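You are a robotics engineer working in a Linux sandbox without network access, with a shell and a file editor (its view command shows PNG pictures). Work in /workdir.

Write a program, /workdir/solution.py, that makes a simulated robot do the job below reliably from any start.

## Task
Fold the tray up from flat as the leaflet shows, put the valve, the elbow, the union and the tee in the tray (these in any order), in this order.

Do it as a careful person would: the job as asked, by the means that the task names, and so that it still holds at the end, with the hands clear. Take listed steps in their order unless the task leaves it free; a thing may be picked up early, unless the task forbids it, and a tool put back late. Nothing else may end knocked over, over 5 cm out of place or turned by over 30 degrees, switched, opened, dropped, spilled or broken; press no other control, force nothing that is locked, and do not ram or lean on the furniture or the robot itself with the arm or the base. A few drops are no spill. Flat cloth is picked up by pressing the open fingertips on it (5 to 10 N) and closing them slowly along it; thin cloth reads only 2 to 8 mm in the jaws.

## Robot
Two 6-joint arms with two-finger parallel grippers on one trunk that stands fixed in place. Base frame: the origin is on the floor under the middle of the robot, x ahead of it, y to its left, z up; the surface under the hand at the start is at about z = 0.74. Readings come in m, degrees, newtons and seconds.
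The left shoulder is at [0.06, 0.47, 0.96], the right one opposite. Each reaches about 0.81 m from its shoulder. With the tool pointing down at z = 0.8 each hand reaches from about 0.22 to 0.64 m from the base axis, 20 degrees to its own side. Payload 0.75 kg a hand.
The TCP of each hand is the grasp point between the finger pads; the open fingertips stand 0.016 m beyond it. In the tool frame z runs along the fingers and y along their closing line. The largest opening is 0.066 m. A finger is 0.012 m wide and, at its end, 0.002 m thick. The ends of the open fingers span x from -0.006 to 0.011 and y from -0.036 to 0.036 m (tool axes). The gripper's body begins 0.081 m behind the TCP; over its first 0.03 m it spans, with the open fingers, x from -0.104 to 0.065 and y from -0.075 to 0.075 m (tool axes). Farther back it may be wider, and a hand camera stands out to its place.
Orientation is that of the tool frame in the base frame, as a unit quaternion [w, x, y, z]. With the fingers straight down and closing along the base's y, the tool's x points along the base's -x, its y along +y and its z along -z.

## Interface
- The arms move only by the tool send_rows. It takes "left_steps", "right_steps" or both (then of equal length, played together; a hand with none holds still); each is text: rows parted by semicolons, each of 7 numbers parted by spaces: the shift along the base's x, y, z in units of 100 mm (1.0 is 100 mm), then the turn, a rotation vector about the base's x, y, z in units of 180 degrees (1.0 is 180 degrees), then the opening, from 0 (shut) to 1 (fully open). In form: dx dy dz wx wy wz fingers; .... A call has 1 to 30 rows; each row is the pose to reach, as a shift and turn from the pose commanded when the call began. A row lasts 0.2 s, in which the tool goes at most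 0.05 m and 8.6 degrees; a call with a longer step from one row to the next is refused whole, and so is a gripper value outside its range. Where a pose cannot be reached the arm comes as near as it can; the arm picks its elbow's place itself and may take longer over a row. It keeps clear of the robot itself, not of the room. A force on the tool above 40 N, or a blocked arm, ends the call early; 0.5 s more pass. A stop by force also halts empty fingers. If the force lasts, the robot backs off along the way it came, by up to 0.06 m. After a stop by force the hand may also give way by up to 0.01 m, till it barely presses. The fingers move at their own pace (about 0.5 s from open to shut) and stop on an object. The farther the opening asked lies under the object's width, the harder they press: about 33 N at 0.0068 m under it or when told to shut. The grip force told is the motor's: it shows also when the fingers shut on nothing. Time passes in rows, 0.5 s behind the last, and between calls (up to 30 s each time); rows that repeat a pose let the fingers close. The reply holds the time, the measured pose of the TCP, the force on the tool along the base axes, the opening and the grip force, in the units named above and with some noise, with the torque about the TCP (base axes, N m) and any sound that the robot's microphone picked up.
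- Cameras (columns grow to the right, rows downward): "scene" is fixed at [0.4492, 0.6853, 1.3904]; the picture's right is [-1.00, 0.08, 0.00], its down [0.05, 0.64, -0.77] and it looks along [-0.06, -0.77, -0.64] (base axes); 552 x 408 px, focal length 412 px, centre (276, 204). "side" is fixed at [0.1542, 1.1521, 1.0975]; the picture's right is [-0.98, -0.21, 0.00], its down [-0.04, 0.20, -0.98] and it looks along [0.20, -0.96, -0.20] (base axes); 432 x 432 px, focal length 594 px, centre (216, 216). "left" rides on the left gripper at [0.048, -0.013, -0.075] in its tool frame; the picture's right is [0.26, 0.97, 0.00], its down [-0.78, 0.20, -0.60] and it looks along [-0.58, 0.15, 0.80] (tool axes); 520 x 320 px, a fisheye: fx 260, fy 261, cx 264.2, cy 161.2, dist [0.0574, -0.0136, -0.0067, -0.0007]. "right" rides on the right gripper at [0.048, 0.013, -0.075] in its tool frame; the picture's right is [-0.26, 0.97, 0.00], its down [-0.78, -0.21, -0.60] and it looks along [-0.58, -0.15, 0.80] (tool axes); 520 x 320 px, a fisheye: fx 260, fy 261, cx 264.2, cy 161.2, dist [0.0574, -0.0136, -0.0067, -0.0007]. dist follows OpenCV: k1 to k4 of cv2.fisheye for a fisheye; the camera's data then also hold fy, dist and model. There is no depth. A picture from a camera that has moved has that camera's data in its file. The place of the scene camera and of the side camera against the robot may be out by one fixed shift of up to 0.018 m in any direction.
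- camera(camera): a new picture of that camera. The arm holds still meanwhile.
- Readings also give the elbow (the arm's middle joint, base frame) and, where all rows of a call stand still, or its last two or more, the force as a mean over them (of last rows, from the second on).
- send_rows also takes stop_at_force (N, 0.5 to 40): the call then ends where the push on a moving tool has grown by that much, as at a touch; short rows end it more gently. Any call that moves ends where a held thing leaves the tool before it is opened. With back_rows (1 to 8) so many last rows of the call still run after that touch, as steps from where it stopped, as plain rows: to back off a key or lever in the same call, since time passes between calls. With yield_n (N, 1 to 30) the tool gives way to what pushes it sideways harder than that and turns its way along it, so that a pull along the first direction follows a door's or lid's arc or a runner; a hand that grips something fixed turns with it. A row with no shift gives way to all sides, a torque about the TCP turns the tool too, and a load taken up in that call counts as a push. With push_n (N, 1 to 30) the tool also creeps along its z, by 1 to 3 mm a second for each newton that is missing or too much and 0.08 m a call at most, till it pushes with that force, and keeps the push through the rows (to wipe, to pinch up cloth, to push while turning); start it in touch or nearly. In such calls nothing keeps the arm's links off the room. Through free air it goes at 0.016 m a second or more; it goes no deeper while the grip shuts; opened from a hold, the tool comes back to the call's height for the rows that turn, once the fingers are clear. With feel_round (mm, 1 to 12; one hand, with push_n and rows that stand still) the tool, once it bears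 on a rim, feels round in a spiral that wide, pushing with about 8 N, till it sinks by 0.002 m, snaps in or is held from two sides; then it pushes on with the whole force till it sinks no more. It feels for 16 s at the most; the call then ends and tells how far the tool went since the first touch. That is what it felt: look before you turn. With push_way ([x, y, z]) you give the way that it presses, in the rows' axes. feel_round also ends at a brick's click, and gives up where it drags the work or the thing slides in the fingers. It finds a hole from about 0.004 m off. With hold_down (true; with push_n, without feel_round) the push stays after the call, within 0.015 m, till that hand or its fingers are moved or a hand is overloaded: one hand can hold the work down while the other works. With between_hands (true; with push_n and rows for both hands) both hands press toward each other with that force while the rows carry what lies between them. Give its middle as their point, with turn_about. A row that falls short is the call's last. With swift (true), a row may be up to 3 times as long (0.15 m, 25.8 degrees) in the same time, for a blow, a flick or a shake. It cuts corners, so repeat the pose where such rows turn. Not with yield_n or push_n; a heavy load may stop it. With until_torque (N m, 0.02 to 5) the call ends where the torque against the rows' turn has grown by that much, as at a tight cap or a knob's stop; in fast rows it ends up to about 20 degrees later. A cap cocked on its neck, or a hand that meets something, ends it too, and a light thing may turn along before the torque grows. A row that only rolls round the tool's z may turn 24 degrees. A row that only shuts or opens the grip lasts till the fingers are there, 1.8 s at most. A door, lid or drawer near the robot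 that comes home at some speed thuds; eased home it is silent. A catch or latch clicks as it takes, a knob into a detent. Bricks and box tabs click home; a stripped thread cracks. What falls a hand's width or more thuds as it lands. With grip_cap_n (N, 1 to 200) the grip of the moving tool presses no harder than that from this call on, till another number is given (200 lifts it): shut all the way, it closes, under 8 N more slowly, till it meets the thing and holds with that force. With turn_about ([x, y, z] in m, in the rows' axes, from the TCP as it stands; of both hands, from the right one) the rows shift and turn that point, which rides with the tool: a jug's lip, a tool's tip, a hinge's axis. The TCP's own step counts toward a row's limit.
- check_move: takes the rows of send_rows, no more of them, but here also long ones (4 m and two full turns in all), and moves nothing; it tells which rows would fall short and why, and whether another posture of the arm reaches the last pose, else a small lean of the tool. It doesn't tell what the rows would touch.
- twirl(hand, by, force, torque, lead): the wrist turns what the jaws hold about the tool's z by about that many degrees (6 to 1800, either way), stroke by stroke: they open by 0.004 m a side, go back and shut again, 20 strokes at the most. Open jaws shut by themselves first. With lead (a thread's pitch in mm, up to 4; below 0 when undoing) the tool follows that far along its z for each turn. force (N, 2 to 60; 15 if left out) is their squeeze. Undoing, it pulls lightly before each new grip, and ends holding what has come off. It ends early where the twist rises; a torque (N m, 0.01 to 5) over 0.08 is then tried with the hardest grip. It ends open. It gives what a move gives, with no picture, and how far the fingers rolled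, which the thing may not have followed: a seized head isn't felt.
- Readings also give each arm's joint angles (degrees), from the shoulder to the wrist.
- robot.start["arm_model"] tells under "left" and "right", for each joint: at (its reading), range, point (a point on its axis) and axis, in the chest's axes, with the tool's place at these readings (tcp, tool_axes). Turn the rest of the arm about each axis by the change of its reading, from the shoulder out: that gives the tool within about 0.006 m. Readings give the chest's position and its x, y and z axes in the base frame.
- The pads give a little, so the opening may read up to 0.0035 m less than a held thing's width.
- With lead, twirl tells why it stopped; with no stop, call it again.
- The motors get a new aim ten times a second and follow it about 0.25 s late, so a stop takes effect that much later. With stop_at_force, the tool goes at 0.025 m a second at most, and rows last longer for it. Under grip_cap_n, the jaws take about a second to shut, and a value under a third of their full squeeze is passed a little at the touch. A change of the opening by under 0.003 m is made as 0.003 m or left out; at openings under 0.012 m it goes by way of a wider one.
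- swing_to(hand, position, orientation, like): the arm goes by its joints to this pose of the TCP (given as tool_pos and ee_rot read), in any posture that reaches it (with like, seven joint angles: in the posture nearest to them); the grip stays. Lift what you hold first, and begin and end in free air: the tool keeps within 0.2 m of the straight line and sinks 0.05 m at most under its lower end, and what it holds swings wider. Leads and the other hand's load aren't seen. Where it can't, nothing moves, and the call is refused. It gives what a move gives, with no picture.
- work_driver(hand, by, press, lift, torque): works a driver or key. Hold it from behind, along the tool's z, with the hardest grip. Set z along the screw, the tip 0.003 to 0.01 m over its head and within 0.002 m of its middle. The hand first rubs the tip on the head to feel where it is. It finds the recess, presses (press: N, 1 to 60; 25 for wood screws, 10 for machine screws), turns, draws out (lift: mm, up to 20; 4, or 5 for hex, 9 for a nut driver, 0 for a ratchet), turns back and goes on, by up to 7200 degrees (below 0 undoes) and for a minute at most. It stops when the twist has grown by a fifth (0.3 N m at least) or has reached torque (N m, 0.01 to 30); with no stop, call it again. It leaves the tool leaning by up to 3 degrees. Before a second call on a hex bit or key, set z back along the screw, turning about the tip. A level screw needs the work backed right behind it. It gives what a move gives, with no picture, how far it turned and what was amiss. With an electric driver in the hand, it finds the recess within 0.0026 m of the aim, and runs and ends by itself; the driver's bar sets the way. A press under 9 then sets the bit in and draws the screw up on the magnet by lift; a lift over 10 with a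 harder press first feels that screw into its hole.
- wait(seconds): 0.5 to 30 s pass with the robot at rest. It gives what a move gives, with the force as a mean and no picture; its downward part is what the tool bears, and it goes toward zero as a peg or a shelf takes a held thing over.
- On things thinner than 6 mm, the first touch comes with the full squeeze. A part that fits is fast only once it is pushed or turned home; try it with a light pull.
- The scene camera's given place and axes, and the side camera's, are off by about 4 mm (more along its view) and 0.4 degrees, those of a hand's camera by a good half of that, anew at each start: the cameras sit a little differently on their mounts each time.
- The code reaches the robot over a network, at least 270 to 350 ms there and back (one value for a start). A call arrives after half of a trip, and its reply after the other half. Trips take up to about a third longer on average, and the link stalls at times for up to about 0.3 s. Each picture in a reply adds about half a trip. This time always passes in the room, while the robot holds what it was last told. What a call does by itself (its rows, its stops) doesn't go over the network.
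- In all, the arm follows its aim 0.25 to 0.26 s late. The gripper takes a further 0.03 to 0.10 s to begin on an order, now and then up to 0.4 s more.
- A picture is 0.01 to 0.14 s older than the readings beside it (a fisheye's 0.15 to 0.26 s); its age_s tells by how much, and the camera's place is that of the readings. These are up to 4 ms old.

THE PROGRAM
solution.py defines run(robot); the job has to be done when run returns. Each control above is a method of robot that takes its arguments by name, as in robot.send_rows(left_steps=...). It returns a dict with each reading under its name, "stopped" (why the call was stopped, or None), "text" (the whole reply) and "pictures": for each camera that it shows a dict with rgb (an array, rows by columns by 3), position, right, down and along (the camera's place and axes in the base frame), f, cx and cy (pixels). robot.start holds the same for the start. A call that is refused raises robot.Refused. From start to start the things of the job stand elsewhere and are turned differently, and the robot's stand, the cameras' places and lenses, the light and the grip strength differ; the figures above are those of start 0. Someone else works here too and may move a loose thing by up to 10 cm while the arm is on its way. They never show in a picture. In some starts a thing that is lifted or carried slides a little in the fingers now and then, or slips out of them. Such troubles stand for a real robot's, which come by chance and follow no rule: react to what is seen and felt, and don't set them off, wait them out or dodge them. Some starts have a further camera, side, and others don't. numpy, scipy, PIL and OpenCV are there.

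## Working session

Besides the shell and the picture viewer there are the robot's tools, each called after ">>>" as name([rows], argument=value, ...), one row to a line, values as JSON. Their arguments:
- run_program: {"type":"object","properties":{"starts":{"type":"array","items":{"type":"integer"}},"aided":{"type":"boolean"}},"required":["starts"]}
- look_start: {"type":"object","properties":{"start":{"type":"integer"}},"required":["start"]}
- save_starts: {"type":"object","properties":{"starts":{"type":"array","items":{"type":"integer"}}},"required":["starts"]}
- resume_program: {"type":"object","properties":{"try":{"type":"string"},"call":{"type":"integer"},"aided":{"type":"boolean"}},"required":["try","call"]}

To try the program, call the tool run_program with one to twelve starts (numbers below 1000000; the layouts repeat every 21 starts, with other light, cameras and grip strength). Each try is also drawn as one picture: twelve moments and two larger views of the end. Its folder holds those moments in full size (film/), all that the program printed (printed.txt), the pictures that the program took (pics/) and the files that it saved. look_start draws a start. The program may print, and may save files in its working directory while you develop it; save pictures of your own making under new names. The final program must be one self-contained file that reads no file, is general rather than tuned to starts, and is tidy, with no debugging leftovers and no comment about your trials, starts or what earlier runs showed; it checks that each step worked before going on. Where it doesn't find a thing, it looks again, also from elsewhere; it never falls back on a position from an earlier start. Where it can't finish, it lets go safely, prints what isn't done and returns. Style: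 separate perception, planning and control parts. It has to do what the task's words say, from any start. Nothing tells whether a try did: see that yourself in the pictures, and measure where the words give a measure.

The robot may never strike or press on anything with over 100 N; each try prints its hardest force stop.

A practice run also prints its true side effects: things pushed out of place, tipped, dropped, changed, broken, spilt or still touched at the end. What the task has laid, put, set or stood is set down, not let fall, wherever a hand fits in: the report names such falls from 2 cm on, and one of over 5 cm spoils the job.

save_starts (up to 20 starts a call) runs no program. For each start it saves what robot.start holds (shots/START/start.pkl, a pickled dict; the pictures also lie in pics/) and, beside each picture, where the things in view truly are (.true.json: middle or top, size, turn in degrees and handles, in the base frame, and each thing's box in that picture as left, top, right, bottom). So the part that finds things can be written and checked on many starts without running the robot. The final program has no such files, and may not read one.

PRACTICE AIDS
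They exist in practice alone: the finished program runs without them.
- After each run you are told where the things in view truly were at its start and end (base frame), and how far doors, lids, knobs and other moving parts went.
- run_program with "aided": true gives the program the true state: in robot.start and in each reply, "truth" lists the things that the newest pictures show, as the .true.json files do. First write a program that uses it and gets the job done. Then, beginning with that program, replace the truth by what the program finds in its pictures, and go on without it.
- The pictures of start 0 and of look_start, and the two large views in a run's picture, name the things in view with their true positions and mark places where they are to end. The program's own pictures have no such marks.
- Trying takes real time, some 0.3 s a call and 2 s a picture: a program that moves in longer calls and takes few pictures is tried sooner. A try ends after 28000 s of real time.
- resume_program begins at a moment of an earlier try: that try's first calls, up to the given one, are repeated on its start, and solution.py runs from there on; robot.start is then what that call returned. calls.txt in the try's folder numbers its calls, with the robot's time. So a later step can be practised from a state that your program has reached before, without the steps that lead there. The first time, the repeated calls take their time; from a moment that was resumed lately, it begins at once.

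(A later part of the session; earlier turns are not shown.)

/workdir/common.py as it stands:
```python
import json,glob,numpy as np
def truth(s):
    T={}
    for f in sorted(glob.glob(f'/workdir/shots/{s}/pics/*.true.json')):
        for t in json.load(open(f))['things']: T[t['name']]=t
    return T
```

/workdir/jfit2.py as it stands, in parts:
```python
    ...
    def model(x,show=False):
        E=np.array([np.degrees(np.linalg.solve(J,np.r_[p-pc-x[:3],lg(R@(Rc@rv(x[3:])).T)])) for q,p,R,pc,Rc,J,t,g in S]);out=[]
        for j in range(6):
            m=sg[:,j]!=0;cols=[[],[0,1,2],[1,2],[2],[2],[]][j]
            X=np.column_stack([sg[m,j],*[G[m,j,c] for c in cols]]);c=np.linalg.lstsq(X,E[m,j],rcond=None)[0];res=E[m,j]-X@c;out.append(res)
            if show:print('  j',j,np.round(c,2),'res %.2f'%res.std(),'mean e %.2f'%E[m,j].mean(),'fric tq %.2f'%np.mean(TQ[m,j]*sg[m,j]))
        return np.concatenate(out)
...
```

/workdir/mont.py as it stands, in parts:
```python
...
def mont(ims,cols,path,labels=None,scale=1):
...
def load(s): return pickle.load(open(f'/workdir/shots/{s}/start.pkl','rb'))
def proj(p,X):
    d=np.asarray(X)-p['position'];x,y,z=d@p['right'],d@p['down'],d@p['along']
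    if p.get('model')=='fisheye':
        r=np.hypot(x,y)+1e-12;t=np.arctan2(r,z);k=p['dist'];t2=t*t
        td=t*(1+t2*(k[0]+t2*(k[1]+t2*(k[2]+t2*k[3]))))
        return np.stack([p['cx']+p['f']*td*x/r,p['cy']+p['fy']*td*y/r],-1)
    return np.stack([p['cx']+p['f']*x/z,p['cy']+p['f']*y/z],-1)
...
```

View /workdir/v/a.png

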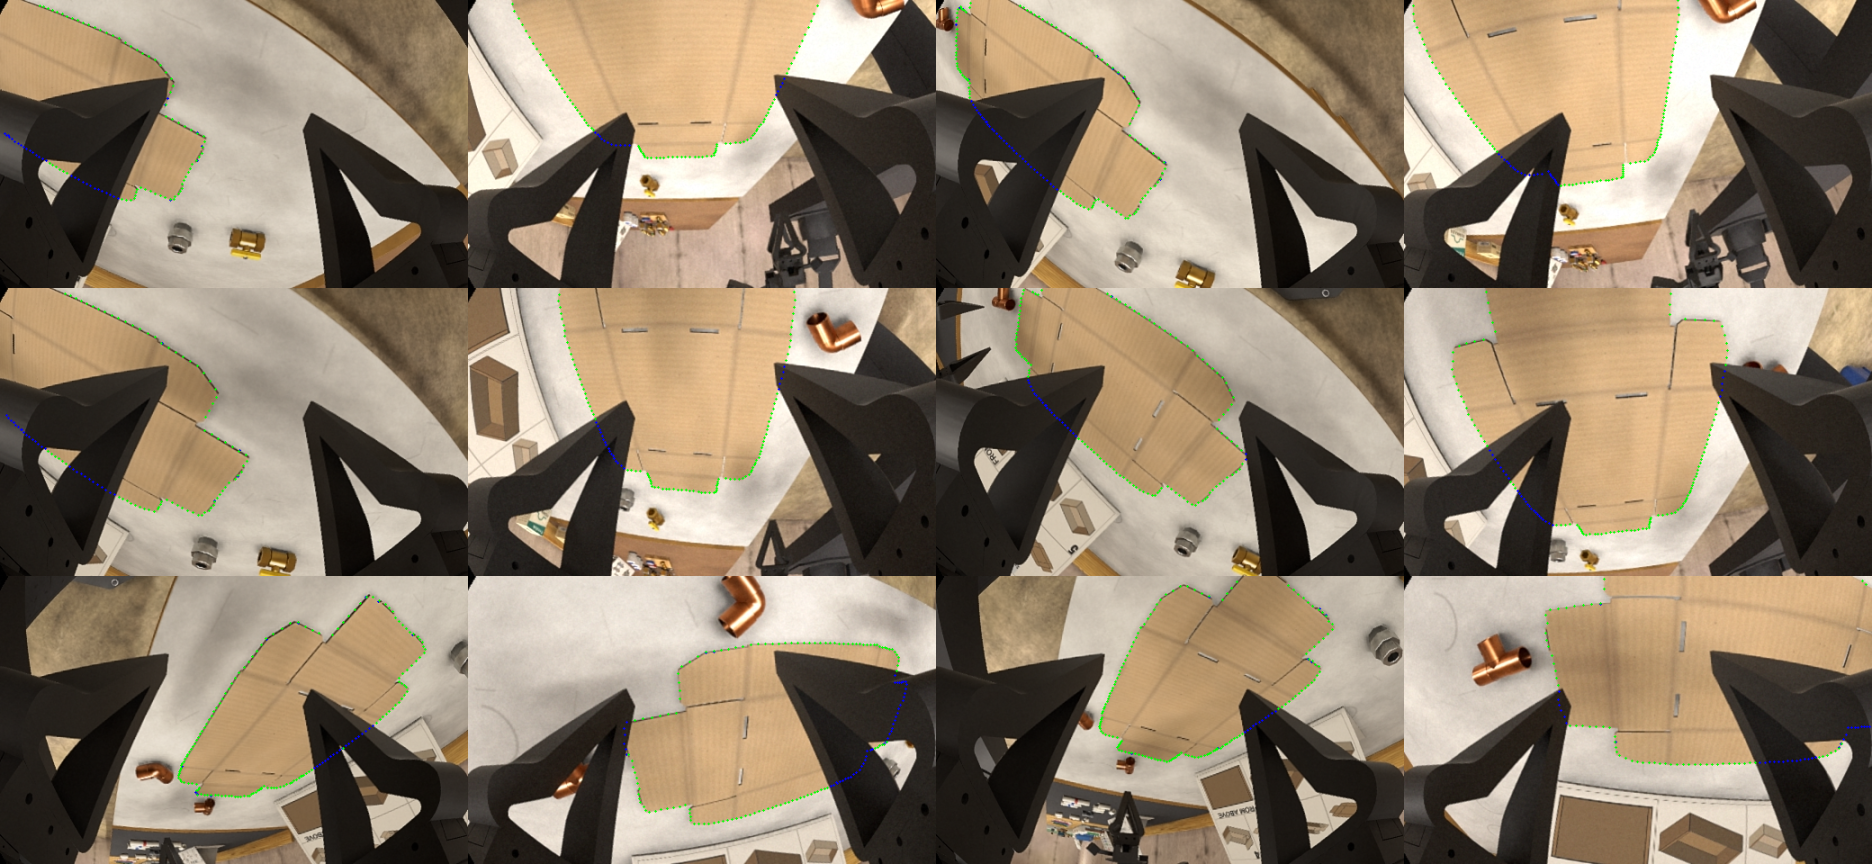

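```bash
cd /workdir
mkdir -p src; cat > src/0_base.py <<'E'
"""Fold the van stock tray up from flat, then put the four pipe fittings into it.

Lengths are in metres and forces in newtons. Joint angles are in radians, all other angles in
degrees. The tray's own axes are u (along it, toward the left arm), v (away from the robot) and z.
"""
from collections import namedtuple

import cv2
import numpy as np
from scipy.ndimage import map_coordinates
from scipy.spatial.transform import Rotation

X, Y, Z = np.eye(3)
TABLE = 0.74
SIDE = {"left": 1, "right": -1}
HAND = {1: "left", -1: "right"}


class Trouble(Exception):
    """A step could not be carried out."""


# ======================================================================================
# Geometry
# ======================================================================================

def cos(degrees):
    return np.cos(np.radians(degrees))


def sin(degrees):
    return np.sin(np.radians(degrees))


def norm(vector):
    return np.linalg.norm(vector, axis=-1)


def unit(vector):
    return vector / (norm(vector)[..., None] + 1e-12)


def turn(vector):
    """The rotation matrix of a rotation vector."""
    x, y, z = vector
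    angle = np.sqrt(x * x + y * y + z * z) + 1e-12
    skew = np.array([[0, -z, y], [z, 0, -x], [-y, x, 0]]) / angle
    return np.eye(3) + np.sin(angle) * skew + (1 - np.cos(angle)) * skew @ skew


def turn_vector(matrix):
    return Rotation.from_matrix(matrix).as_rotvec()


def nearest_rotation(matrix):
    left, _, right = np.linalg.svd(matrix)
    return left @ right


def heading(degrees):
    return cos(degrees) * X + sin(degrees) * Y


class Chain:
    """The kinematics of one arm."""

    JOINTS = [0, 1, 3, 4, 5, 6]

    def __init__(self, model, chest):
        self.zero = np.radians(model["at"])[self.JOINTS]
        self.limits = np.radians(model["range"])[self.JOINTS]
        self.points = np.array(model["point"])[self.JOINTS] + chest
        self.axes = unit(np.array(model["axis"])[self.JOINTS])
        self.tcp = np.array(model["tcp"]) + chest
        self.tool = nearest_rotation(np.array(model["tool_axes"]).T)

    def forward(self, q):
        """The tool's place and orientation, the Jacobian there and the joints' places."""
        rot, shift, points, axes = np.eye(3), np.zeros(3), [], []
        for point, axis, angle in zip(self.points, self.axes, q - self.zero):
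            points.append(rot @ point + shift)
            axes.append(rot @ axis)
            rot = rot @ turn(axis * angle)
            shift = points[-1] - rot @ point
        place, points, axes = rot @ self.tcp + shift, np.array(points), np.array(axes)
        return place, rot @ self.tool, np.vstack([np.cross(axes, place - points).T, axes.T]), points

    def inverse(self, place, rot, q, margin=0.0):
        """The joint angles nearest to q for a tool pose, and how far they miss it."""
        weight = np.array([1, 1, 1, 0.2, 0.2, 0.2])
        for _ in range(80):
            now, now_rot, jacobian, _ = self.forward(q)
            error = weight * np.r_[place - now, turn_vector(rot @ now_rot.T)]
            if norm(error) < 5e-5:
                break
            jacobian = jacobian * weight[:, None]
            step = jacobian.T @ np.linalg.solve(jacobian @ jacobian.T + 1e-4 * np.eye(6), error)
            q = q + step * min(1.0, 0.3 / np.abs(step).max())
            q = np.clip(q, self.limits[:, 0] + margin, self.limits[:, 1] - margin)
        return q, norm(error)


# ======================================================================================
# The tray as a set of hinged panels
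# ======================================================================================

CARD = 0.003
WALL_HINGE, WALL = 0.0715, 0.0585
EAR_HINGE = 0.105
END_HINGE, OUTER, TOP, INNER = 0.1083, 0.0581, 0.0066, 0.0567

PANEL_CORNERS_MM = {
    "floor": [(-108.3, -71.5), (108.3, -71.5), (108.3, 71.5), (-108.3, 71.5)],
    "wall": [(0, -105), (58.5, -105), (58.5, 105), (0, 105)],
    "ear": [(0, 3.5), (64, 4), (67, 6.5), (67, 40.5), (44, 53), (0, 57)],
    "outer": [(0, -71.5), (58.1, -71.5), (58.1, 71.5), (0, 71.5)],
    "top": [(0, -68.5), (6.6, -68.5), (6.6, 68.5), (0, 68.5)],
    "inner": [(0, -68.5), (56.7, -66.5), (56.7, -50), (59.7, -48), (59.7, -27), (56.7, -25),
              (56.7, 25), (59.7, 27), (59.7, 48), (56.7, 50), (56.7, 66.5), (0, 68.5)],
}
HINGES = ([("wall", side) for side in (1, -1)]
          + [("ear", end, side) for end in (1, -1) for side in (1, -1)]
          + [(part, end) for end in (1, -1) for part in ("outer", "top", "inner")])

Rim = namedtuple("Rim", "points outward normal plain panel")


def panel_rim(corners_mm, spacing=0.008):
    """Points along a panel's rim, their outward ways, and whether they lie on a plain stretch."""
    corners = np.array(corners_mm) / 1000
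    points, outward, plain = [], [], []
    for start, end in zip(corners, np.roll(corners, -1, axis=0)):
        length, along = norm(end - start), unit(end - start)
        count = max(1, round(length / spacing))
        for share in np.r_[0, (np.arange(count) + 0.5) / count]:
            points.append(start + share * (end - start))
            outward.append([along[1], -along[0]])
            plain.append(share > 0 and length > 0.01)
    return np.array(points), np.array(outward), np.array(plain)


PANEL_RIMS = {name: panel_rim(corners) for name, corners in PANEL_CORNERS_MM.items()}


class Tray:
    """The tray at one place, with given hinge angles."""

    def __init__(self, x, y, yaw, angles=None):
        self.middle, self.yaw = np.array([x, y, TABLE]), yaw
        self.u, self.v = heading(yaw + 90), heading(yaw)
        self.angle = dict(zip(HINGES, np.zeros(len(HINGES)) if angles is None else angles))

    def point(self, u, v, z):
        return self.middle + u * self.u + v * self.v + z * Z

    def local(self, point):
        return (point - self.middle) @ np.array([self.u, self.v, Z]).T

    def end_panels(self, end):
        """Name, hinge point and direction of the three panels of one end flap."""
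        panels, root, angle = [], self.point(end * END_HINGE, 0, CARD / 2), 0
        for name, length in (("outer", OUTER), ("top", TOP), ("inner", INNER)):
            angle += self.angle[name, end]
            along = end * self.u * cos(angle) + Z * sin(angle)
            panels.append((name, root, along))
            root = root + length * along
        return panels

    def panels(self):
        """Name, origin and the two axes of every panel."""
        panels = [("floor", self.point(0, 0, CARD / 2), self.u, self.v)]
        for side in (1, -1):
            root, angle = self.point(0, side * WALL_HINGE, CARD / 2), self.angle["wall", side]
            along = side * self.v * cos(angle) + Z * sin(angle)
            inward = Z * cos(angle) - side * self.v * sin(angle)
            panels.append(("wall", root, along, self.u))
            for end in (1, -1):
                ear = self.angle["ear", end, side]
                panels.append(("ear", root + end * EAR_HINGE * self.u,
                               end * self.u * cos(ear) + inward * sin(ear), along))
        for end in (1, -1):
            panels += [panel + (self.v,) for panel in self.end_panels(end)]
        return panels

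    def rim(self):
        parts = []
        for index, (name, origin, first, second) in enumerate(self.panels()):
            points, outward, plain = PANEL_RIMS[name]
            axes = np.array([first, second])
            parts.append((origin + points @ axes, outward @ axes,
                          np.tile(np.cross(first, second), (len(plain), 1)),
                          plain, np.full(len(plain), index)))
        return Rim(*map(np.concatenate, zip(*parts)))

E
cat > src/1_see.py <<'E'

# ======================================================================================
# Perception: cameras
# ======================================================================================

class View:
    """One picture, with the camera's place as it was reported."""

    def __init__(self, name, picture, arm=None):
        self.name, self.rgb = name, picture["rgb"]
        self.reported = (np.array(picture["position"], float), nearest_rotation(
            np.column_stack([picture["right"], picture["down"], picture["along"]])))
        self.place, self.rot = self.reported
        self.dist = picture["dist"] if picture.get("model") == "fisheye" else None
        self.focal = np.array([picture["f"], picture.get("fy", picture["f"])])
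        self.centre = np.array([picture["cx"], picture["cy"]]) - 0.5
        self.mount = arm.chain.forward(arm.read)[:3:2] if arm else None
        colour = self.rgb.astype(np.float32) + 4
        self.warmth = np.log(colour[..., 0] / colour[..., 2])
        self.light = colour.mean(axis=2)
        self.dark = 0.3 * np.percentile(self.light, 90)

    def spread(self, angle):
        """The fisheye's image radius for a ray at this angle to its axis."""
        return angle * np.polyval(np.r_[self.dist[::-1], 1], angle ** 2)

    def project(self, points):
        local = (points - self.place) @ self.rot
        if self.dist is None:
            return self.centre + self.focal * local[..., :2] / np.maximum(local[..., 2:], 1e-3)
        radius = norm(local[..., :2]) + 1e-12
        angle = np.minimum(np.arctan2(radius, local[..., 2]), 1.5)
        return self.centre + self.focal * local[..., :2] * (self.spread(angle) / radius)[..., None]

    def sample(self, image, pixels, fill=np.nan, order=1):
        return map_coordinates(image, [pixels[..., 1], pixels[..., 0]], order=order, cval=fill)

    def learn_colours(self):
        """Take the warmth of the bare table from where the picture shows the table's plane."""
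        x, y = np.meshgrid(np.arange(0.3, 0.64, 0.01), np.arange(-0.5, 0.5, 0.01))
        pixels = self.project(np.stack([x, y, 0 * x + TABLE], axis=-1))
        warmth = self.sample(self.warmth, pixels)[self.sample(self.light, pixels) > 1.5 * self.dark]
        self.table = np.percentile(warmth, 25) if len(warmth) > 50 else 0.05
        self.cardness = (self.warmth - self.table) / CARD_WARMTH
        self.card = (self.cardness > 0.6) & (self.cardness < 1.9) & (self.light > 0.6 * self.dark)
        self.bare = (self.cardness < 0.45) & (self.light > self.dark)
        self.evidence = self.card.astype(np.float32) - self.bare


CARD_WARMTH = 0.45


# ======================================================================================
# Perception: the tray
# ======================================================================================

def silhouette_mask(view, rim):
    mask = np.zeros(view.light.shape, np.uint8)
    for face in (0.5, -0.5):
        pixels = np.round(view.project(rim.points + face * CARD * rim.normal) * 8).astype(np.int32)
        for panel in np.unique(rim.panel):
            cv2.fillPoly(mask, [pixels[rim.panel == panel]], 1, shift=3)
    return mask


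def silhouette(view, tray):
    """The rim points on the tray's outline: indices, card faces, pixels and outward normals."""
    rim = tray.rim()
    sight = view.place - rim.points
    face = np.sign((sight * rim.normal).sum(1)) * np.where((sight * rim.outward).sum(1) > 0, -0.5, 0.5)
    lift = CARD * face[:, None] * rim.normal
    pixels = view.project(rim.points + lift)
    along = view.project(rim.points + lift + 0.001 * np.cross(rim.normal, rim.outward)) - pixels
    normals = unit(along[:, ::-1] * [1, -1])
    inner = view.project(rim.points - lift - CARD * rim.outward)
    normals *= np.sign(((pixels - inner) * normals).sum(1))[:, None]
    mask = silhouette_mask(view, rim).astype(np.float32)
    free = rim.plain.copy()
    for distance in (2.5, 5):
        free &= view.sample(mask, pixels + distance * normals, fill=1) < 0.3
    return np.flatnonzero(free), face[free], pixels[free], normals[free]


def find_edges(view, pixels, normals, reach):
    """Along each normal, the nearest step from card to bare table, and whether there is one."""
    steps = np.arange(-reach - 5, reach + 5.1, 0.5)
    lines = pixels[:, None] + steps[:, None] * normals[:, None]

    def mean_over(values, first, last):
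        return sum(np.roll(values, -k, axis=1) for k in range(first, last)) / (last - first)

    card = mean_over(view.sample(view.card.astype(np.float32), lines, 0), -10, -4)
    bare = mean_over(view.sample(view.bare.astype(np.float32), lines, 0), 4, 10)
    level = view.sample(np.clip(view.cardness, 0, 1), lines, 0)
    drop = mean_over(level, -4, 0) - mean_over(level, 1, 5)
    score = np.where(np.minimum(card, bare) > 0.75, drop, 0) - 0.006 * np.abs(steps)
    score[:, :10] = score[:, -10:] = -1
    rows, best = np.arange(len(pixels)), score.argmax(axis=1)
    before, peak, after = (drop[rows, best + k] for k in (-1, 0, 1))
    shift = np.clip(0.25 * (after - before) / np.maximum(2 * peak - before - after, 0.02), -0.5, 0.5)
    return steps[best] + shift, score[rows, best] > 0.15


def outline_scores(view, tray, places, gap):
    """How well the tray's outline fits the picture at each of many places (x, y, yaw)."""
    rim = tray.rim()
    if any(abs(angle) > 20 for angle in tray.angle.values()):
        chosen = silhouette(view, tray)[0][::2]
    else:
        chosen = np.flatnonzero(rim.plain & (np.abs(tray.local(rim.points + 0.004 * rim.outward)[:, :2])
                                             > [0.232, 0.115]).any(axis=1))[::2]
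    points = rim.points[chosen]
    out = unit(np.cross(view.place - points, np.cross(rim.normal, rim.outward)[chosen]))
    out *= np.sign((out * rim.outward[chosen]).sum(1))[:, None]
    level = np.abs(rim.normal[chosen, 2:]) > 0.94
    out = np.where(level, rim.outward[chosen], out)
    u, v = heading(places[:, 2:] + 90), heading(places[:, 2:])
    middles = np.column_stack([places[:, :2], np.full(len(places), TABLE)])
    found = []
    for way in (-1, 1):
        local = tray.local(points + way * gap * out)
        world = middles[:, None] + local[:, :1] * u[:, None] + local[:, 1:2] * v[:, None] + local[:, 2:] * Z
        found.append(-way * view.sample(view.evidence, view.project(world), 0, order=0))
    return np.minimum(*found).sum(axis=1)


class Tracker:
    """Kalman filter for the tray's place and hinges, and for the errors of arms and cameras."""

    PLACE, ANGLES = slice(0, 3), slice(3, 15)
    CAMERA = {"left": slice(15, 27), "right": slice(27, 39), "scene": slice(39, 45)}
    ARM_SIGMA = np.r_[np.radians([0.5, 0.5, 0.5, 1.5, 1.5, 3]), [0.002] * 3, [0.005] * 3]
    SCENE_SIGMA = np.r_[[0.012] * 3, [0.01] * 3]
    WOBBLE = np.r_[[0.001] * 3, [0.005] * 3]
    PIXEL_SIGMA = 2.0

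    def __init__(self):
        self.state = np.zeros(45)
        self.state[self.PLACE] = 0.42, 0, 0
        self.cov = np.diag(np.r_[0.1, 0.1, 30, [0.3] * 12, self.ARM_SIGMA, self.ARM_SIGMA,
                                 self.SCENE_SIGMA] ** 2)

    def tray(self, state=None):
        state = self.state if state is None else state
        return Tray(*state[self.PLACE], state[self.ANGLES])

    def joint_offsets(self, hand):
        return self.state[self.CAMERA[hand]][:6]

    def reset(self, index, value, sigma):
        self.cov[index, :] = self.cov[:, index] = 0
        self.state[index], self.cov[index, index] = value, sigma ** 2

    def expect_place(self, place, shift=0.012, yaw=4.0):
        for index, sigma in enumerate((shift, shift, yaw)):
            self.reset(index, place[index], sigma)

    def expect_angle(self, hinge, angle, sigma):
        self.reset(self.ANGLES.start + HINGES.index(hinge), angle, sigma)

    def loosen(self, shift=0.008, yaw=3.0, angle=1.0):
        """Allow for the tray having been handled since it was last seen."""
        self.cov[:15, :15] += np.diag(np.r_[shift, shift, yaw, [angle] * 12] ** 2)

    def aim(self, view, state=None):
        """Give the view the camera pose that the state holds to be true."""
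        state = self.state if state is None else state
        place, rot = view.reported
        errors = state[self.CAMERA[view.name]]
        place, rot = place + rot @ errors[-6:-3], rot @ turn(errors[-3:])
        if view.mount:
            tcp, jacobian = view.mount
            twist = jacobian @ errors[:6] + (state[45:] if len(state) > 45 else 0)
            place, rot = tcp + twist[:3] + turn(twist[3:]) @ (place - tcp), turn(twist[3:]) @ rot
        view.place, view.rot = place, rot

    def search(self, views, xs, ys, yaws, gap):
        """Put the tray at the place on the grid where its outline fits the views best."""
        places = np.stack(np.meshgrid(xs, ys, yaws), axis=-1).reshape(-1, 3)
        scores = sum(outline_scores(view, self.tray(), places, gap) for view in views)
        self.expect_place(places[scores.argmax()])

    def choose_angles(self, views, hinges, options, sigma):
        """Set some hinges to the option whose silhouette covers the most card and the least table."""
        scores = []
        for option in options:
            tray = self.tray()
            tray.angle.update(zip(hinges, option))
            scores.append(sum((view.evidence * silhouette_mask(view, tray.rim())).sum() for view in views))
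        for hinge, angle in zip(hinges, options[int(np.argmax(scores))]):
            self.expect_angle(hinge, angle, sigma)

    def linearise(self, view, state, reach):
        """The outline's distances from the picture's edges, and their slopes over the state."""
        self.aim(view, state[0])
        chosen, face, pixels, normals = silhouette(view, self.tray(state[0]))
        if not len(chosen):
            return np.zeros(0), np.zeros((0, len(state[0]))), 0
        distance, found = find_edges(view, pixels, normals, reach)
        open_view = sum(np.abs(view.sample(view.evidence, pixels + way * normals, 0)) for way in (-5, 5)) > 1.8
        chosen, face, normals = chosen[found], face[found, None], normals[found]

        def along_normals(trial, points):
            self.aim(view, trial)
            return (view.project(points) * normals).sum(1)

        def outline(trial):
            rim = self.tray(trial).rim()
            return rim.points[chosen] + CARD * face * rim.normal[chosen]

        points = outline(state[0])
        base, slopes = along_normals(state[0], points), np.zeros((len(chosen), len(state[0])))
        for index in np.r_[:15, self.CAMERA[view.name], 45:51]:
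            trial = state[0].copy()
            trial[index] += 1e-5
            slopes[:, index] = (along_normals(trial, outline(trial) if index < 15 else points) - base) / 1e-5
        return distance[found], slopes, open_view.sum()

    def update(self, views):
        """Fit the views, and keep the result if it explains the edges in them. Tells if it did."""
        size = len(self.state)
        prior = np.r_[self.state, np.zeros(6 * len(views))]
        information = np.diag(np.r_[np.zeros(size), np.tile(self.WOBBLE ** -2, len(views))])
        information[:size, :size] = np.linalg.inv(self.cov)
        state = prior.copy()
        for reach in (26, 18, 12, 7, 4, 3):
            distances, slopes, visible = [], [], 0
            for number, view in enumerate(views):
                own = np.r_[:size, size + 6 * number:size + 6 * number + 6]
                distance, slope, count = self.linearise(view, [state[own]], reach)
                slopes.append(np.zeros((len(distance), len(state))))
                slopes[-1][:, own] = slope
                distances.append(distance)
                visible += count
            distances, slopes, step = np.concatenate(distances), np.vstack(slopes), np.zeros(len(state))
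            for scale in (reach / 2, reach / 3, reach / 4):
                scale = max(scale, 1.0)
                weight = 1 / (1 + ((distances - slopes @ step) / scale) ** 2) / max(scale, self.PIXEL_SIGMA) ** 2
                hessian = information + slopes.T @ (slopes * weight[:, None])
                step = np.linalg.solve(hessian, slopes.T @ (weight * distances) - information @ (state - prior))
            state = state + step
        self.matched, self.visible = (np.abs(distances - slopes @ step) < 2).sum(), visible
        good = self.matched >= max(30, 0.7 * visible)
        if good:
            self.state, self.cov = state[:size], np.linalg.inv(hessian)[:size, :size]
        for number, view in enumerate(views):
            self.aim(view, np.r_[state[:size], state[size + 6 * number:][:6]] if good else None)
        return good

E
cat > src/3_plan.py <<'E'

# ======================================================================================
# Planning: hand poses and paths
# ======================================================================================

TIP, JAW = 0.016, 0.033
NO_FORCE = np.zeros(3)
Way = namedtuple("Way", "place rot grip force", defaults=(NO_FORCE,))


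def upright(camera_side):
    """Fingers straight down, with the hand's camera on the given side."""
    return np.column_stack([camera_side, np.cross(-Z, camera_side), -Z])


def leaning(rot, *leans):
    """The orientation after tipping the hand toward each (level direction, angle) in turn."""
    for direction, angle in leans:
        rot = turn(np.cross(Z, direction) * np.radians(angle)) @ rot
    return rot


def crosswise(tray, end, lean, roll=0):
    """Jaws closing across the tray; the hand leans toward that end, and by roll toward +v."""
    return leaning(upright(end * tray.u), (end * tray.u, lean), (tray.v, roll))


def lengthwise(tray, end, lean):
    """Jaws closing along the tray; the hand leans toward that end."""
    return leaning(upright(-tray.v), (end * tray.u, lean))


def fingertip_at(point, rot, finger=None, force=NO_FORCE):
    """The shut fingertips at a point, or the tip of the open finger that lies toward `finger`."""
    across = 0 if finger is None else JAW * np.sign(rot[:, 1] @ finger)
    rise = 0.006 * abs(rot[2, 0]) + 0.002 * abs(rot[2, 1])
    return Way(point + rise * Z - rot @ [0, across, TIP], rot, float(finger is not None), force)


def raised(way, height):
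    return way._replace(place=way.place + height * Z, force=NO_FORCE)


def lookout(tray, end):
    """A pose from which the hand's camera sees the tray along its length."""
    return fingertip_at(tray.point(end * 0.17, 0, 0.17), crosswise(tray, end, 8))._replace(grip=1.0)


def drag_path(start, goal, end):
    """Pressed fingertips at one end of the flat blank, as it is slid from start to goal."""
    path = []
    for share in np.linspace(0, 1, 7):
        x, y, _ = start.middle + share * (goal.middle - start.middle)
        tray = Tray(x, y, start.yaw + share * (goal.yaw - start.yaw))
        rot = leaning(upright(end * Y), (unit(end * Y - X), 25))
        path.append(fingertip_at(tray.point(end * 0.125, 0, CARD), rot, force=-7 * Z))
    return path


def edge_arc(hinge, outward, radius, angles, rots, squeezes, torque):
    """A finger that follows a card edge round a hinge, pressing toward the hinge as it goes."""
    path = []
    for angle, rot, squeeze in zip(angles, rots, squeezes):
        radial = outward * cos(angle) + Z * sin(angle)
        onward = Z * cos(angle) - outward * sin(angle)
        bend = torque / radius * min(1.0, (angle - angles[0]) / 20)
        path.append(fingertip_at(hinge + radius * radial, rot, outward, bend * onward - squeeze * radial))
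    return path

E
cat > src/4_control.py <<'E'

# ======================================================================================
# Control
# ======================================================================================

class Arm:
    """Turns true tool poses and forces into commands, allowing for sag, friction and give."""

    FRICTION = np.radians([0.23, 0.72, 0.53, 0.23, 0.18, 0.33])
    SAG = np.radians([0, 2.3, 1.8, 4.0, 2.0, 0])
    GIVE = np.radians([0.78, 0.26, 0.32, 0.68, 0.40, 1.6])

    def __init__(self, name, start):
        self.name = name
        self.chain = Chain(start["arm_model"][name], np.array(start["chest position"]))
        self.offsets, self.bias, self.trend = np.zeros(6), np.zeros(6), np.zeros(6)
        self.take_reading(start)
        self.restart()

    def take_reading(self, reply):
        w, x, y, z = reply[self.name + "_ee_rot"]
        rough = np.radians(reply[self.name + "_joint angles"])[Chain.JOINTS]
        self.read = self.chain.inverse(np.array(reply[self.name + "_tool_pos"]),
                                       Rotation.from_quat([x, y, z, w]).as_matrix(), rough, margin=-0.1)[0]
        self.opening = reply[self.name + "_opening"]

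    def pose(self):
        return self.chain.forward(self.read + self.offsets)[:2]

    def restart(self):
        """Go on from where the arm stands, as if it hung free there."""
        self.q = self.pushed = self.read + self.offsets
        self.goal = Way(*self.pose(), self.goal.grip if hasattr(self, "goal") else 1.0)
        self.trend = np.zeros(6)
        self.sent = self.command(self.goal)

    def reaches(self, way):
        return self.chain.inverse(way.place, way.rot, self.q, margin=0.04)[1] < 1e-3

    def command(self, way):
        """The pose to ask for so that the tool comes to the way's pose and exerts its force."""
        self.q, miss = self.chain.inverse(way.place, way.rot, self.q)
        if miss > 0.012:
            raise Trouble(f"the {self.name} hand cannot reach {np.round(way.place, 2)}")
        place, rot, jacobian, joints = self.chain.forward(self.q)
        pushed = self.q + self.GIVE * (jacobian[:3].T @ way.force)
        self.trend = np.clip(self.trend + (pushed - self.pushed) / 0.002, -1, 1)
        self.pushed = pushed
        loads = np.array([joints[4]] * 3 + [place] * 3)
        sag = self.SAG * (np.cross(Z, loads - joints) * jacobian[3:].T).sum(1)
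        q = pushed - self.offsets - self.bias - sag + self.FRICTION * self.trend
        return self.chain.forward(np.clip(q, self.chain.limits[:, 0] + 0.01, self.chain.limits[:, 1] - 0.01))[:2]

    def miss(self):
        """How far the fingertips are from their goal."""
        place, rot = self.pose()
        return max(norm(place - self.goal.place + (rot - self.goal.rot) @ [0, y, TIP]) for y in (-JAW, JAW))

    def correct(self):
        """Learn from the miss of a free-hanging arm, so that the next command makes up for it."""
        error = self.read + self.offsets - self.q
        error = np.where(np.abs(error) > 0.002, error, 0)
        self.bias = np.clip(self.bias + 0.7 * error, -0.02, 0.02)
        self.trend = np.where(error != 0, -np.sign(error), self.trend)


def blend(first, second, share):
    rot = turn(share * turn_vector(second.rot @ first.rot.T)) @ first.rot
    return Way(first.place + share * (second.place - first.place), rot, second.grip,
               first.force + share * (second.force - first.force))


class Hands:
    """Moves one arm or both along paths of ways, and takes pictures."""

    def __init__(self, robot):
        self.robot = robot
        self.arm = {name: Arm(name, robot.start) for name in SIDE}
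        self.heard = ""

    def take(self, reply):
        for arm in self.arm.values():
            arm.take_reading(reply)
        self.heard += reply["text"]

    def picture(self, camera):
        return View(camera, self.robot.camera(camera=camera)["pictures"][camera], self.arm.get(camera))

    def anchor(self, hand):
        """Give a free-hanging arm an absolute command, so that relative ones count from a known pose."""
        arm = self.arm[hand]
        arm.restart()
        x, y, z, w = Rotation.from_matrix(arm.sent[1]).as_quat()
        self.take(self.robot.swing_to(hand=hand, position=arm.sent[0].tolist(), orientation=[w, x, y, z]))

    def move(self, paths, step=0.03, **options):
        """Follow a path for each named hand, both in step, by at most `step` a row."""
        rows = {hand: [] for hand in paths}
        for index in range(max(map(len, paths.values()))):
            legs = {hand: (self.arm[hand].goal, path[min(index, len(path) - 1)]) for hand, path in paths.items()}
            count = max(max((norm(b.place - a.place) + 0.002 * norm(b.force - a.force)) / step,
                            norm(turn_vector(b.rot @ a.rot.T)) / min(0.115, 6 * step), 1) for a, b in legs.values())
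            count = int(np.ceil(count))
            for hand, (first, second) in legs.items():
                arm = self.arm[hand]
                rows[hand] += [arm.command(blend(first, second, k / count)) + (second.grip,)
                               for k in range(1, count + 1)]
                arm.goal = second
        self.send(rows, **options)

    def send(self, rows, **options):
        rows = self.within_row_limits(rows)
        for first in range(0, len(next(iter(rows.values()))), 30):
            steps = {}
            for hand, poses in rows.items():
                place, rot = self.arm[hand].sent
                steps[hand + "_steps"] = ";".join(
                    " ".join(f"{value:.5f}" for value in np.r_[10 * (p - place), turn_vector(r @ rot.T) / np.pi, grip])
                    for p, r, grip in poses[first:first + 30])
                self.arm[hand].sent = poses[first:first + 30][-1][:2]
            reply = self.robot.send_rows(**steps, **options)
            self.take(reply)
            if reply["stopped"] or "out of reach" in reply["text"]:
                for hand in rows:
                    self.arm[hand].restart()
                raise Trouble(f"a move ended early: {reply['stopped'] or 'out of reach'}")

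    def within_row_limits(self, rows):
        """The same rows, with more put in wherever one would be too long."""
        out = {hand: [] for hand in rows}
        last = {hand: Way(*self.arm[hand].sent, 0) for hand in rows}
        for poses in zip(*rows.values()):
            ways = {hand: Way(*pose) for hand, pose in zip(rows, poses)}
            count = 1 + int(max(max(norm(way.place - last[hand].place) / 0.048,
                                    norm(turn_vector(way.rot @ last[hand].rot.T)) / 0.145)
                                for hand, way in ways.items()))
            for hand, way in ways.items():
                out[hand] += [blend(last[hand], way, k / count)[:3] for k in range(1, count + 1)]
            last = ways
        return out

    def reach(self, paths, within=0.003):
        """Follow paths through free air, and correct the hands at their ends."""
        self.move(paths)
        for _ in range(3):
            off = [hand for hand in paths if self.arm[hand].miss() > within]
            if not off:
                break
            for hand in off:
                self.arm[hand].correct()
            self.move({hand: [self.arm[hand].goal] for hand in off})

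E
cat > src/5_job.py <<'E'

# ======================================================================================
# The job
# ======================================================================================

class Job:
    def __init__(self, robot):
        self.hands, self.tracker = Hands(robot), Tracker()

    # ---------------------------------------------------------------- looking

    def views(self, *cameras):
        views = [self.hands.picture(camera) for camera in cameras]
        for view in views:
            self.tracker.aim(view)
            view.learn_colours()
        return views

    def fit(self, views):
        good = self.tracker.update(views)
        for hand, arm in self.hands.arm.items():
            arm.offsets = self.tracker.joint_offsets(hand).copy()
        return good

    def above(self, hand, way, height=0.11):
        """A path to a way that leads up, over and down."""
        now = self.hands.arm[hand].goal
        level = max(TABLE + height + TIP, min(now.place[2], way.place[2]))
        return [raised(now, max(0, level - now.place[2])), raised(way, max(0, level - way.place[2])), way]

    def stand_back(self):
        tray = self.tracker.tray()
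        self.hands.move({hand: self.above(hand, lookout(tray, end)) for hand, end in SIDE.items()})

    def find_blank(self):
        for hand in SIDE:
            self.hands.anchor(hand)
        self.hands.move({hand: [raised(lookout(Tray(0.40, end * 0.05, 0), end), 0.08)] for hand, end in SIDE.items()})
        views = self.views("left", "right", "scene")
        self.tracker.search(views, np.arange(0.28, 0.58, 0.015), np.arange(-0.27, 0.27, 0.015), np.arange(-90, 90, 5), 0.016)
        print("found", self.fit(views))

    def look(self, hinges=(), options=(), sigma=6):
        self.stand_back()
        self.tracker.loosen()
        views = self.views("left", "right")
        if hinges:
            self.fit(views)
            self.tracker.loosen(0.003, 1)
            self.tracker.choose_angles(views, hinges, options, sigma)
        if not self.fit(views):
            print("lost")

    # ---------------------------------------------------------------- folding

    def place_blank(self):
        goal = Tray(0.41, 0, 15)
        for _ in range(3):
            tray = self.tracker.tray()
            if norm(tray.middle - goal.middle) < 0.015 and abs(tray.yaw - goal.yaw) < 4:
                return
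            paths = {hand: drag_path(tray, goal, end) for hand, end in SIDE.items()}
            self.hands.reach({hand: self.above(hand, raised(path[0], 0.015)) for hand, path in paths.items()})
            self.hands.move({hand: [raised(path[0], 0)] + path + [raised(path[-1], 0), raised(path[-1], 0.02)]
                             for hand, path in paths.items()}, step=0.01)
            self.tracker.expect_place([*goal.middle[:2], goal.yaw])
            self.look()

    def hold_down(self, holder, hold, worker, ready):
        self.hands.reach({holder: self.above(holder, raised(hold, 0.015)), worker: self.above(worker, ready)})
        self.hands.move({holder: [raised(hold, 0), hold]}, step=0.012)

    def let_go(self, holder):
        hold = self.hands.arm[holder].goal
        self.hands.move({holder: [raised(hold, 0), raised(hold, 0.025)]}, step=0.008)

    def crease_wall(self, side):
        """Hold one long wall flat and lift the blank by its other edge, so that the crease gives."""
        tray = self.tracker.tray()
        holder, worker, outward = HAND[side], HAND[-side], -side * tray.v
        hold = fingertip_at(tray.point(side * 0.005, side * 0.09, CARD), crosswise(tray, side, 35, side * 10), force=-26 * Z)
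        angles = np.arange(0, 51, 5)
        lean, roll = (0, 20) if side > 0 else (25, 12)
        rots = [crosswise(tray, -side, lean, -side * (roll - 0.4 * angle)) for angle in angles]
        radius = 2 * WALL_HINGE + WALL * cos(tray.angle["wall", -side])
        path = edge_arc(tray.point(-side * 0.005, side * WALL_HINGE, 0), outward, radius, angles, rots, [11 if side > 0 else 8] * len(angles), 0.4)
        beside = path[0]._replace(place=path[0].place + 0.008 * outward, force=-3 * Z)
        self.hold_down(holder, hold, worker, raised(beside, 0.015))
        self.hands.move({worker: [raised(beside, 0), beside, path[0]._replace(force=path[0].force - 3 * Z)]}, step=0.008)
        self.hands.move({worker: path}, step=0.008)
        back = path[5]._replace(force=path[5].force / 2)
        self.hands.move({worker: [path[8], back, back._replace(place=back.place + 0.025 * outward, force=NO_FORCE)]}, step=0.01)
        self.let_go(holder)
        self.look([("wall", side)], [[angle] for angle in range(0, 41, 5)])

    def raise_wall(self, side, last=115):
        tray = self.tracker.tray()
        worker, holder, outward = HAND[side], HAND[-side], side * tray.v
        hold = fingertip_at(tray.point(-side * 0.015, -side * 0.005, CARD), lengthwise(tray, -side, 30), force=-28 * Z)
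        first = tray.angle["wall", side]
        rot = crosswise(tray, side, 28, side * 12)
        hinge, path = tray.point(side * 0.025, side * WALL_HINGE, CARD / 2), []
        depth = min(0.016, WALL * sin(first) - 0.002)
        for angle in np.linspace(first, last, 14):
            radial = outward * cos(angle) + Z * sin(angle)
            onward = Z * cos(angle) - outward * sin(angle)
            pad = -Z * cos(16) - outward * sin(16) if angle < 74 else -radial
            force = 7 * min(1, (angle - first) / 20) * onward - 8 * np.clip((75 - angle) / 40, 0, 1) * radial
            path.append(fingertip_at(hinge + WALL * radial - CARD / 2 * onward + depth * pad - 0.003 * Z, rot, outward, force))
        beside = fingertip_at(tray.point(side * 0.025, side * (WALL_HINGE + WALL + 0.01), 0.002), rot, outward)
        self.hold_down(holder, hold, worker, raised(beside, 0.015))
        self.hands.move({worker: [beside] + path[:5]}, step=0.008)
        self.hands.move({worker: path[5:10]}, step=0.008)
        self.hands.move({worker: path[10:]}, step=0.008)
        self.hands.move({worker: [raised(path[9], 0), fingertip_at(tray.point(side * 0.025, side * 0.105, 0.05), rot, outward)]}, step=0.012)
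        self.let_go(holder)
        self.look([("wall", side)], [[angle] for angle in range(0, 111, 5)])

    def steps(self):
        return [self.find_blank, self.place_blank, lambda: self.crease_wall(1), lambda: self.crease_wall(-1),
                lambda: self.raise_wall(1), lambda: self.raise_wall(-1)]


def run(robot):
    for step in Job(robot).steps():
        step()
E
cat > build.sh <<'E'
cd /workdir; cat src/*.py > main.py; python3 -c "import main"
E
cat > harness.py <<'E'
"dev harness: logs calls, saves pictures and checkpoints; not part of the final program"
import sys,os,pickle,traceback,time,numpy as np,cv2
import main as M
np.set_printoptions(precision=4,suppress=True,linewidth=220)
class Proxy:
    def __init__(s,robot,n=0): s.r=robot;s.start=robot.start;s.Refused=robot.Refused;s.n=n;s.truth={};s.seen=[];s.tr(robot.start);s.t=0
    def tr(s,r):
        for t in r.get('truth',[]): s.truth[t['name']]=t
        s.seen=[t['name'] for t in r.get('truth',[])];s.t=r.get('time',getattr(s,'t',0))
    def __getattr__(s,k):
        f=getattr(s.r,k)
        def g(**kw):
            try: r=f(**kw)
            except s.Refused as e: print('   !! refused',k,str(e)[:200]);raise
            s.n+=1;s.tr(r);s.last=r
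            for l in r['text'].split('\n'):
                if l and not l.startswith(('left_','right_','time','chest','left joints','right joints')) and k!='camera': print('   !!',s.n,l[:200])
            return r
        return g
    def tray(s):
        "true tray as M.Tray (angles known for seen parts only)"
        T=s.truth
        if 'tray' not in T: return None
        t=T['tray'];yaw=t['yaw']
        for n in('tray front wall','tray back wall'):
            if n in s.seen and t['tilt']<3: ax=T[n]['axis'];yaw=np.degrees(np.arctan2(ax[1],ax[0]))
        ref=getattr(s,'yaw',0);y=(yaw-90-ref+90)%180-90+ref;e=1 if abs((t['yaw']-90-y+180)%360-180)<90 else -1
        tr=M.Tray(*t['centre'][:2],y);E={'right':e,'left':-e};S={'front':e,'back':-e};tr.known=[]
        for n,x in T.items():
            if 'now' not in x: continue
            w=n.split()[1:]
            k=('wall',S[w[0]]) if w[0] in S else ('ear',E[w[0]],S[w[1]]) if w[-1]=='ear' else ('top',E[w[0]]) if w[-1]=='top' else (w[1],E[w[0]])
            tr.angle[k]=x['now']
            if n in s.seen: tr.known.append(k)
        tr.tilt=t['tilt'];return tr
def fmt(t):
    a=['%.0f'%t.angle[k]+('' if k in getattr(t,'known',M.HINGES) else '?') for k in M.HINGES]
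    return '(%.0f %.0f %.1f%s) W %s E %s L %s R %s'%(t.middle[0]*1e3,t.middle[1]*1e3,t.yaw,' t%d'%t.tilt if getattr(t,'tilt',0) else '',' '.join(a[:2]),' '.join(a[2:6]),' '.join(a[6:9]),' '.join(a[9:]))
def overlay(view,tray):
    im=view.rgb.copy();rim=tray.rim()
    for q in view.project(rim.points[rim.plain]): cv2.circle(im,tuple(np.round(q).astype(int)),0,(0,0,255),-1)
    return im
def go(robot,resume=None,first=0,last=99,verbose=True,extra=None):
    sys.stdout=open('log.txt','w',buffering=1);os.makedirs('st',exist_ok=True)
    P=Proxy(robot)
    if resume:
        import glob
        job,P.n,P.truth=pickle.load(open(glob.glob(f'/workdir/runs/{resume}*/st/ck{first}.pkl')[0],'rb'));job.hands.robot=P;P.tr(robot.start)
    else: job=M.Job(P)
    move,pic,upd=M.Hands.move,M.Hands.picture,M.Tracker.update
    def move2(self,paths,*a,**kw):
        try: move(self,paths,*a,**kw)
        finally:
          if verbose:
            o=f'[{P.n}]';est=job.tracker.tray()
            for h in paths:
                A=self.arm[h];p,R=A.pose();e=np.array([est.u,est.v,M.Z])@(p-A.goal.place)*1e3
                o+=' %s e=%s/%.1f'%(h[0],np.round(e).astype(int),np.degrees(M.norm(M.turn_vector(R@A.goal.rot.T))))
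                if M.norm(A.goal.force)>0 or M.norm(e)>8:o+=' F=%s'%np.round(np.array([est.u,est.v,M.Z])@P.last[h+'_wrist_force']).astype(int)
            t=P.tray();print(o,fmt(t) if t else '')
    def pic2(self,cam):
        v=pic(self,cam);v.n=P.n;pickle.dump(dict(view=v,cam=cam,pic={'rgb':v.rgb},truth=P.truth,seen=P.seen,tray=P.tray(),state=job.tracker.state,cov=job.tracker.cov) if 0 else dict(cam=cam,pic=P.last['pictures'][cam],mount=v.mount,truth=P.truth,seen=P.seen,tray=P.tray(),state=job.tracker.state,cov=job.tracker.cov),open(f'st/pic{P.n}.pkl','wb'));return v
    def upd2(self,views,*a,**kw):
        s0,c0=self.state.copy(),self.cov.copy()
        g=upd(self,views,*a,**kw);P.yaw=self.tray().yaw;t=P.tray()
        pickle.dump(dict(state=s0,cov=c0,pics=[v.n for v in views],after=self.state.copy(),good=g),open(f'st/fit{P.n}.pkl','wb'))
        for v in views: cv2.imwrite(f'st/ov{v.n}.png',overlay(v,self.tray())[...,::-1])
        print(f'[{P.n}] FIT',g,self.matched,self.visible,fmt(self.tray()),'\n      true',fmt(t) if t else '');return g
    M.Hands.move,M.Hands.picture,M.Tracker.update=move2,pic2,upd2
    try:
        for i,step in enumerate(job.steps()):
            if i<first:continue
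            job.hands.robot=None;pickle.dump((job,P.n,P.truth),open(f'st/ck{i}.pkl','wb'));job.hands.robot=P
            print(f'== step {i} at call {P.n} t={P.t}')
            if i>last:break
            step()
        else:
            job.hands.robot=None;pickle.dump((job,P.n,P.truth),open(f'st/ck{i+1}.pkl','wb'));job.hands.robot=P;print(f'== step {i+1} at call {P.n} t={P.t}')
        if extra: extra(job,P)
    except Exception: traceback.print_exc(file=sys.stdout)
    finally: M.Hands.move,M.Hands.picture,M.Tracker.update=move,pic,upd
E
cat > dev.sh <<'E'
# usage: ./dev.sh "args of harness.go"
cd /workdir; sh build.sh; cat > solution.py <<EOF
import sys;sys.path.insert(0,'/workdir')
import harness
def run(robot): harness.go(robot,$1)
EOF
E
cat > ov.py <<'E'
import sys,glob,os
from mont import *
run=sorted(glob.glob(f'/workdir/runs/{sys.argv[1]}*'))[-1]
lo,hi=map(int,sys.argv[2].split('-'));cols=int(sys.argv[3]);sc=float(sys.argv[4])
fs=sorted((int(f.split('pic')[-1][:-4]),f) for f in glob.glob(run+'/st/pic*.pkl'));ims=[];L=[]
for n,f in fs:
    if lo<=n<=hi:
        o=f'{run}/st/ov{n}.png';ims.append(cv2.imread(o)[...,::-1] if os.path.exists(o) else pickle.load(open(f,'rb'))['pic']['rgb']);L.append(n)
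mont(ims,cols,'/workdir/v/a.png',L,sc)
E
chmod +x *.sh; ./dev.sh ""; python3 - <<'E'
import main as M,numpy as np,time
from mont import load
from common import truth
class R: pass
for s in range(0,41,3):
    d=load(s);r=R();r.start=d;H=M.Hands(r);T=M.Tracker();vs=[M.View(c,d['pictures'][c],H.arm.get(c)) for c in('left','right','scene')]
    for v in vs:v.learn_colours()
    t0=time.time();T.search(vs,np.arange(0.28,0.58,0.015),np.arange(-0.27,0.27,0.015),np.arange(-90,90,5),0.016);t1=time.time();a=T.state[:3].copy();g=T.update(vs)
    t=truth(s)['tray'];print(s,np.round(a,3),g,T.matched,T.visible,np.round(T.state[:3],3),t['centre'],(t['yaw'])%180-90,'%.1f %.1f'%(t1-t0,time.time()-t1),[round(float(np.median(v.cardness[v.card])),2) for v in vs])
E
```

```text
0 [  0.355  -0.015 -15.   ] True 279 310 [ 3.5200e-01 -1.0000e-02 -1.1829e+01] [0.347, -0.01, 0.741] -12.0 1.5 0.3 [0.92, 0.88, 0.88]
3 [ 0.475 -0.09  15.   ] True 378 372 [ 0.468 -0.088 16.903] [0.465, -0.084, 0.741] 17.0 1.4 0.3 [0.86, 0.88, 0.89]
6 [ 0.34  -0.135 20.   ] True 308 316 [ 0.348 -0.132 18.076] [0.351, -0.131, 0.741] 18.0 1.3 0.3 [0.93, 0.87, 0.83]
9 [ 0.475 -0.15  15.   ] True 330 342 [ 0.468 -0.14  17.602] [0.465, -0.133, 0.741] 18.0 1.4 0.3 [0.95, 0.97, 0.82]
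12 [4.6e-01 1.5e-02 2.5e+01] True 301 297 [4.5400e-01 1.0000e-02 2.3083e+01] [0.451, 0.011, 0.741] 23.0 1.4 0.3 [0.88, 0.86, 0.89]
15 [  0.415   0.03  -10.   ] True 306 298 [  0.418   0.041 -12.052] [0.412, 0.031, 0.741] -12.0 1.3 0.3 [0.92, 0.89, 0.87]
18 [ 0.445  0.045 30.   ] True 324 345 [ 0.45   0.055 32.309] [0.445, 0.061, 0.741] 32.0 1.3 0.3 [0.9, 0.89, 0.9]
21 [  0.34   -0.015 -15.   ] True 295 316 [ 3.4700e-01 -1.1000e-02 -1.1155e+01] [0.347, -0.01, 0.741] -12.0 1.3 0.3 [0.85, 0.84, 0.83]
24 [ 0.475 -0.09  15.   ] True 353 354 [ 0.469 -0.085 16.573] [0.465, -0.084, 0.741] 17.0 1.4 0.3 [0.85, 0.86, 0.86]
27 [ 0.34  -0.105 15.   ] True 268 308 [ 0.346 -0.125 17.973] [0.351, -0.132, 0.741] 18.0 1.4 0.3 [0.92, 0.9, 1.0]
30 [ 0.475 -0.15  15.   ] True 337 336 [ 0.47  -0.138 17.638] [0.465, -0.133, 0.741] 18.0 1.4 0.3 [0.93, 0.84, 0.85]
33 [ 0.445  0.03  30.   ] True 252 269 [4.5200e-01 1.3000e-02 2.2342e+01] [0.451, 0.011, 0.741] 23.0 1.4 0.5 [0.93, 0.89, 0.97]
36 [  0.415   0.015 -10.   ] True 292 284 [  0.418   0.036 -11.981] [0.412, 0.031, 0.741] -12.0 1.5 0.3 [0.9, 0.88, 0.96]
39 [ 0.445  0.06  30.   ] True 354 353 [ 0.45   0.06  32.534] [0.445, 0.061, 0.741] 32.0 1.4 0.4 [0.91, 0.89, 0.91]
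```

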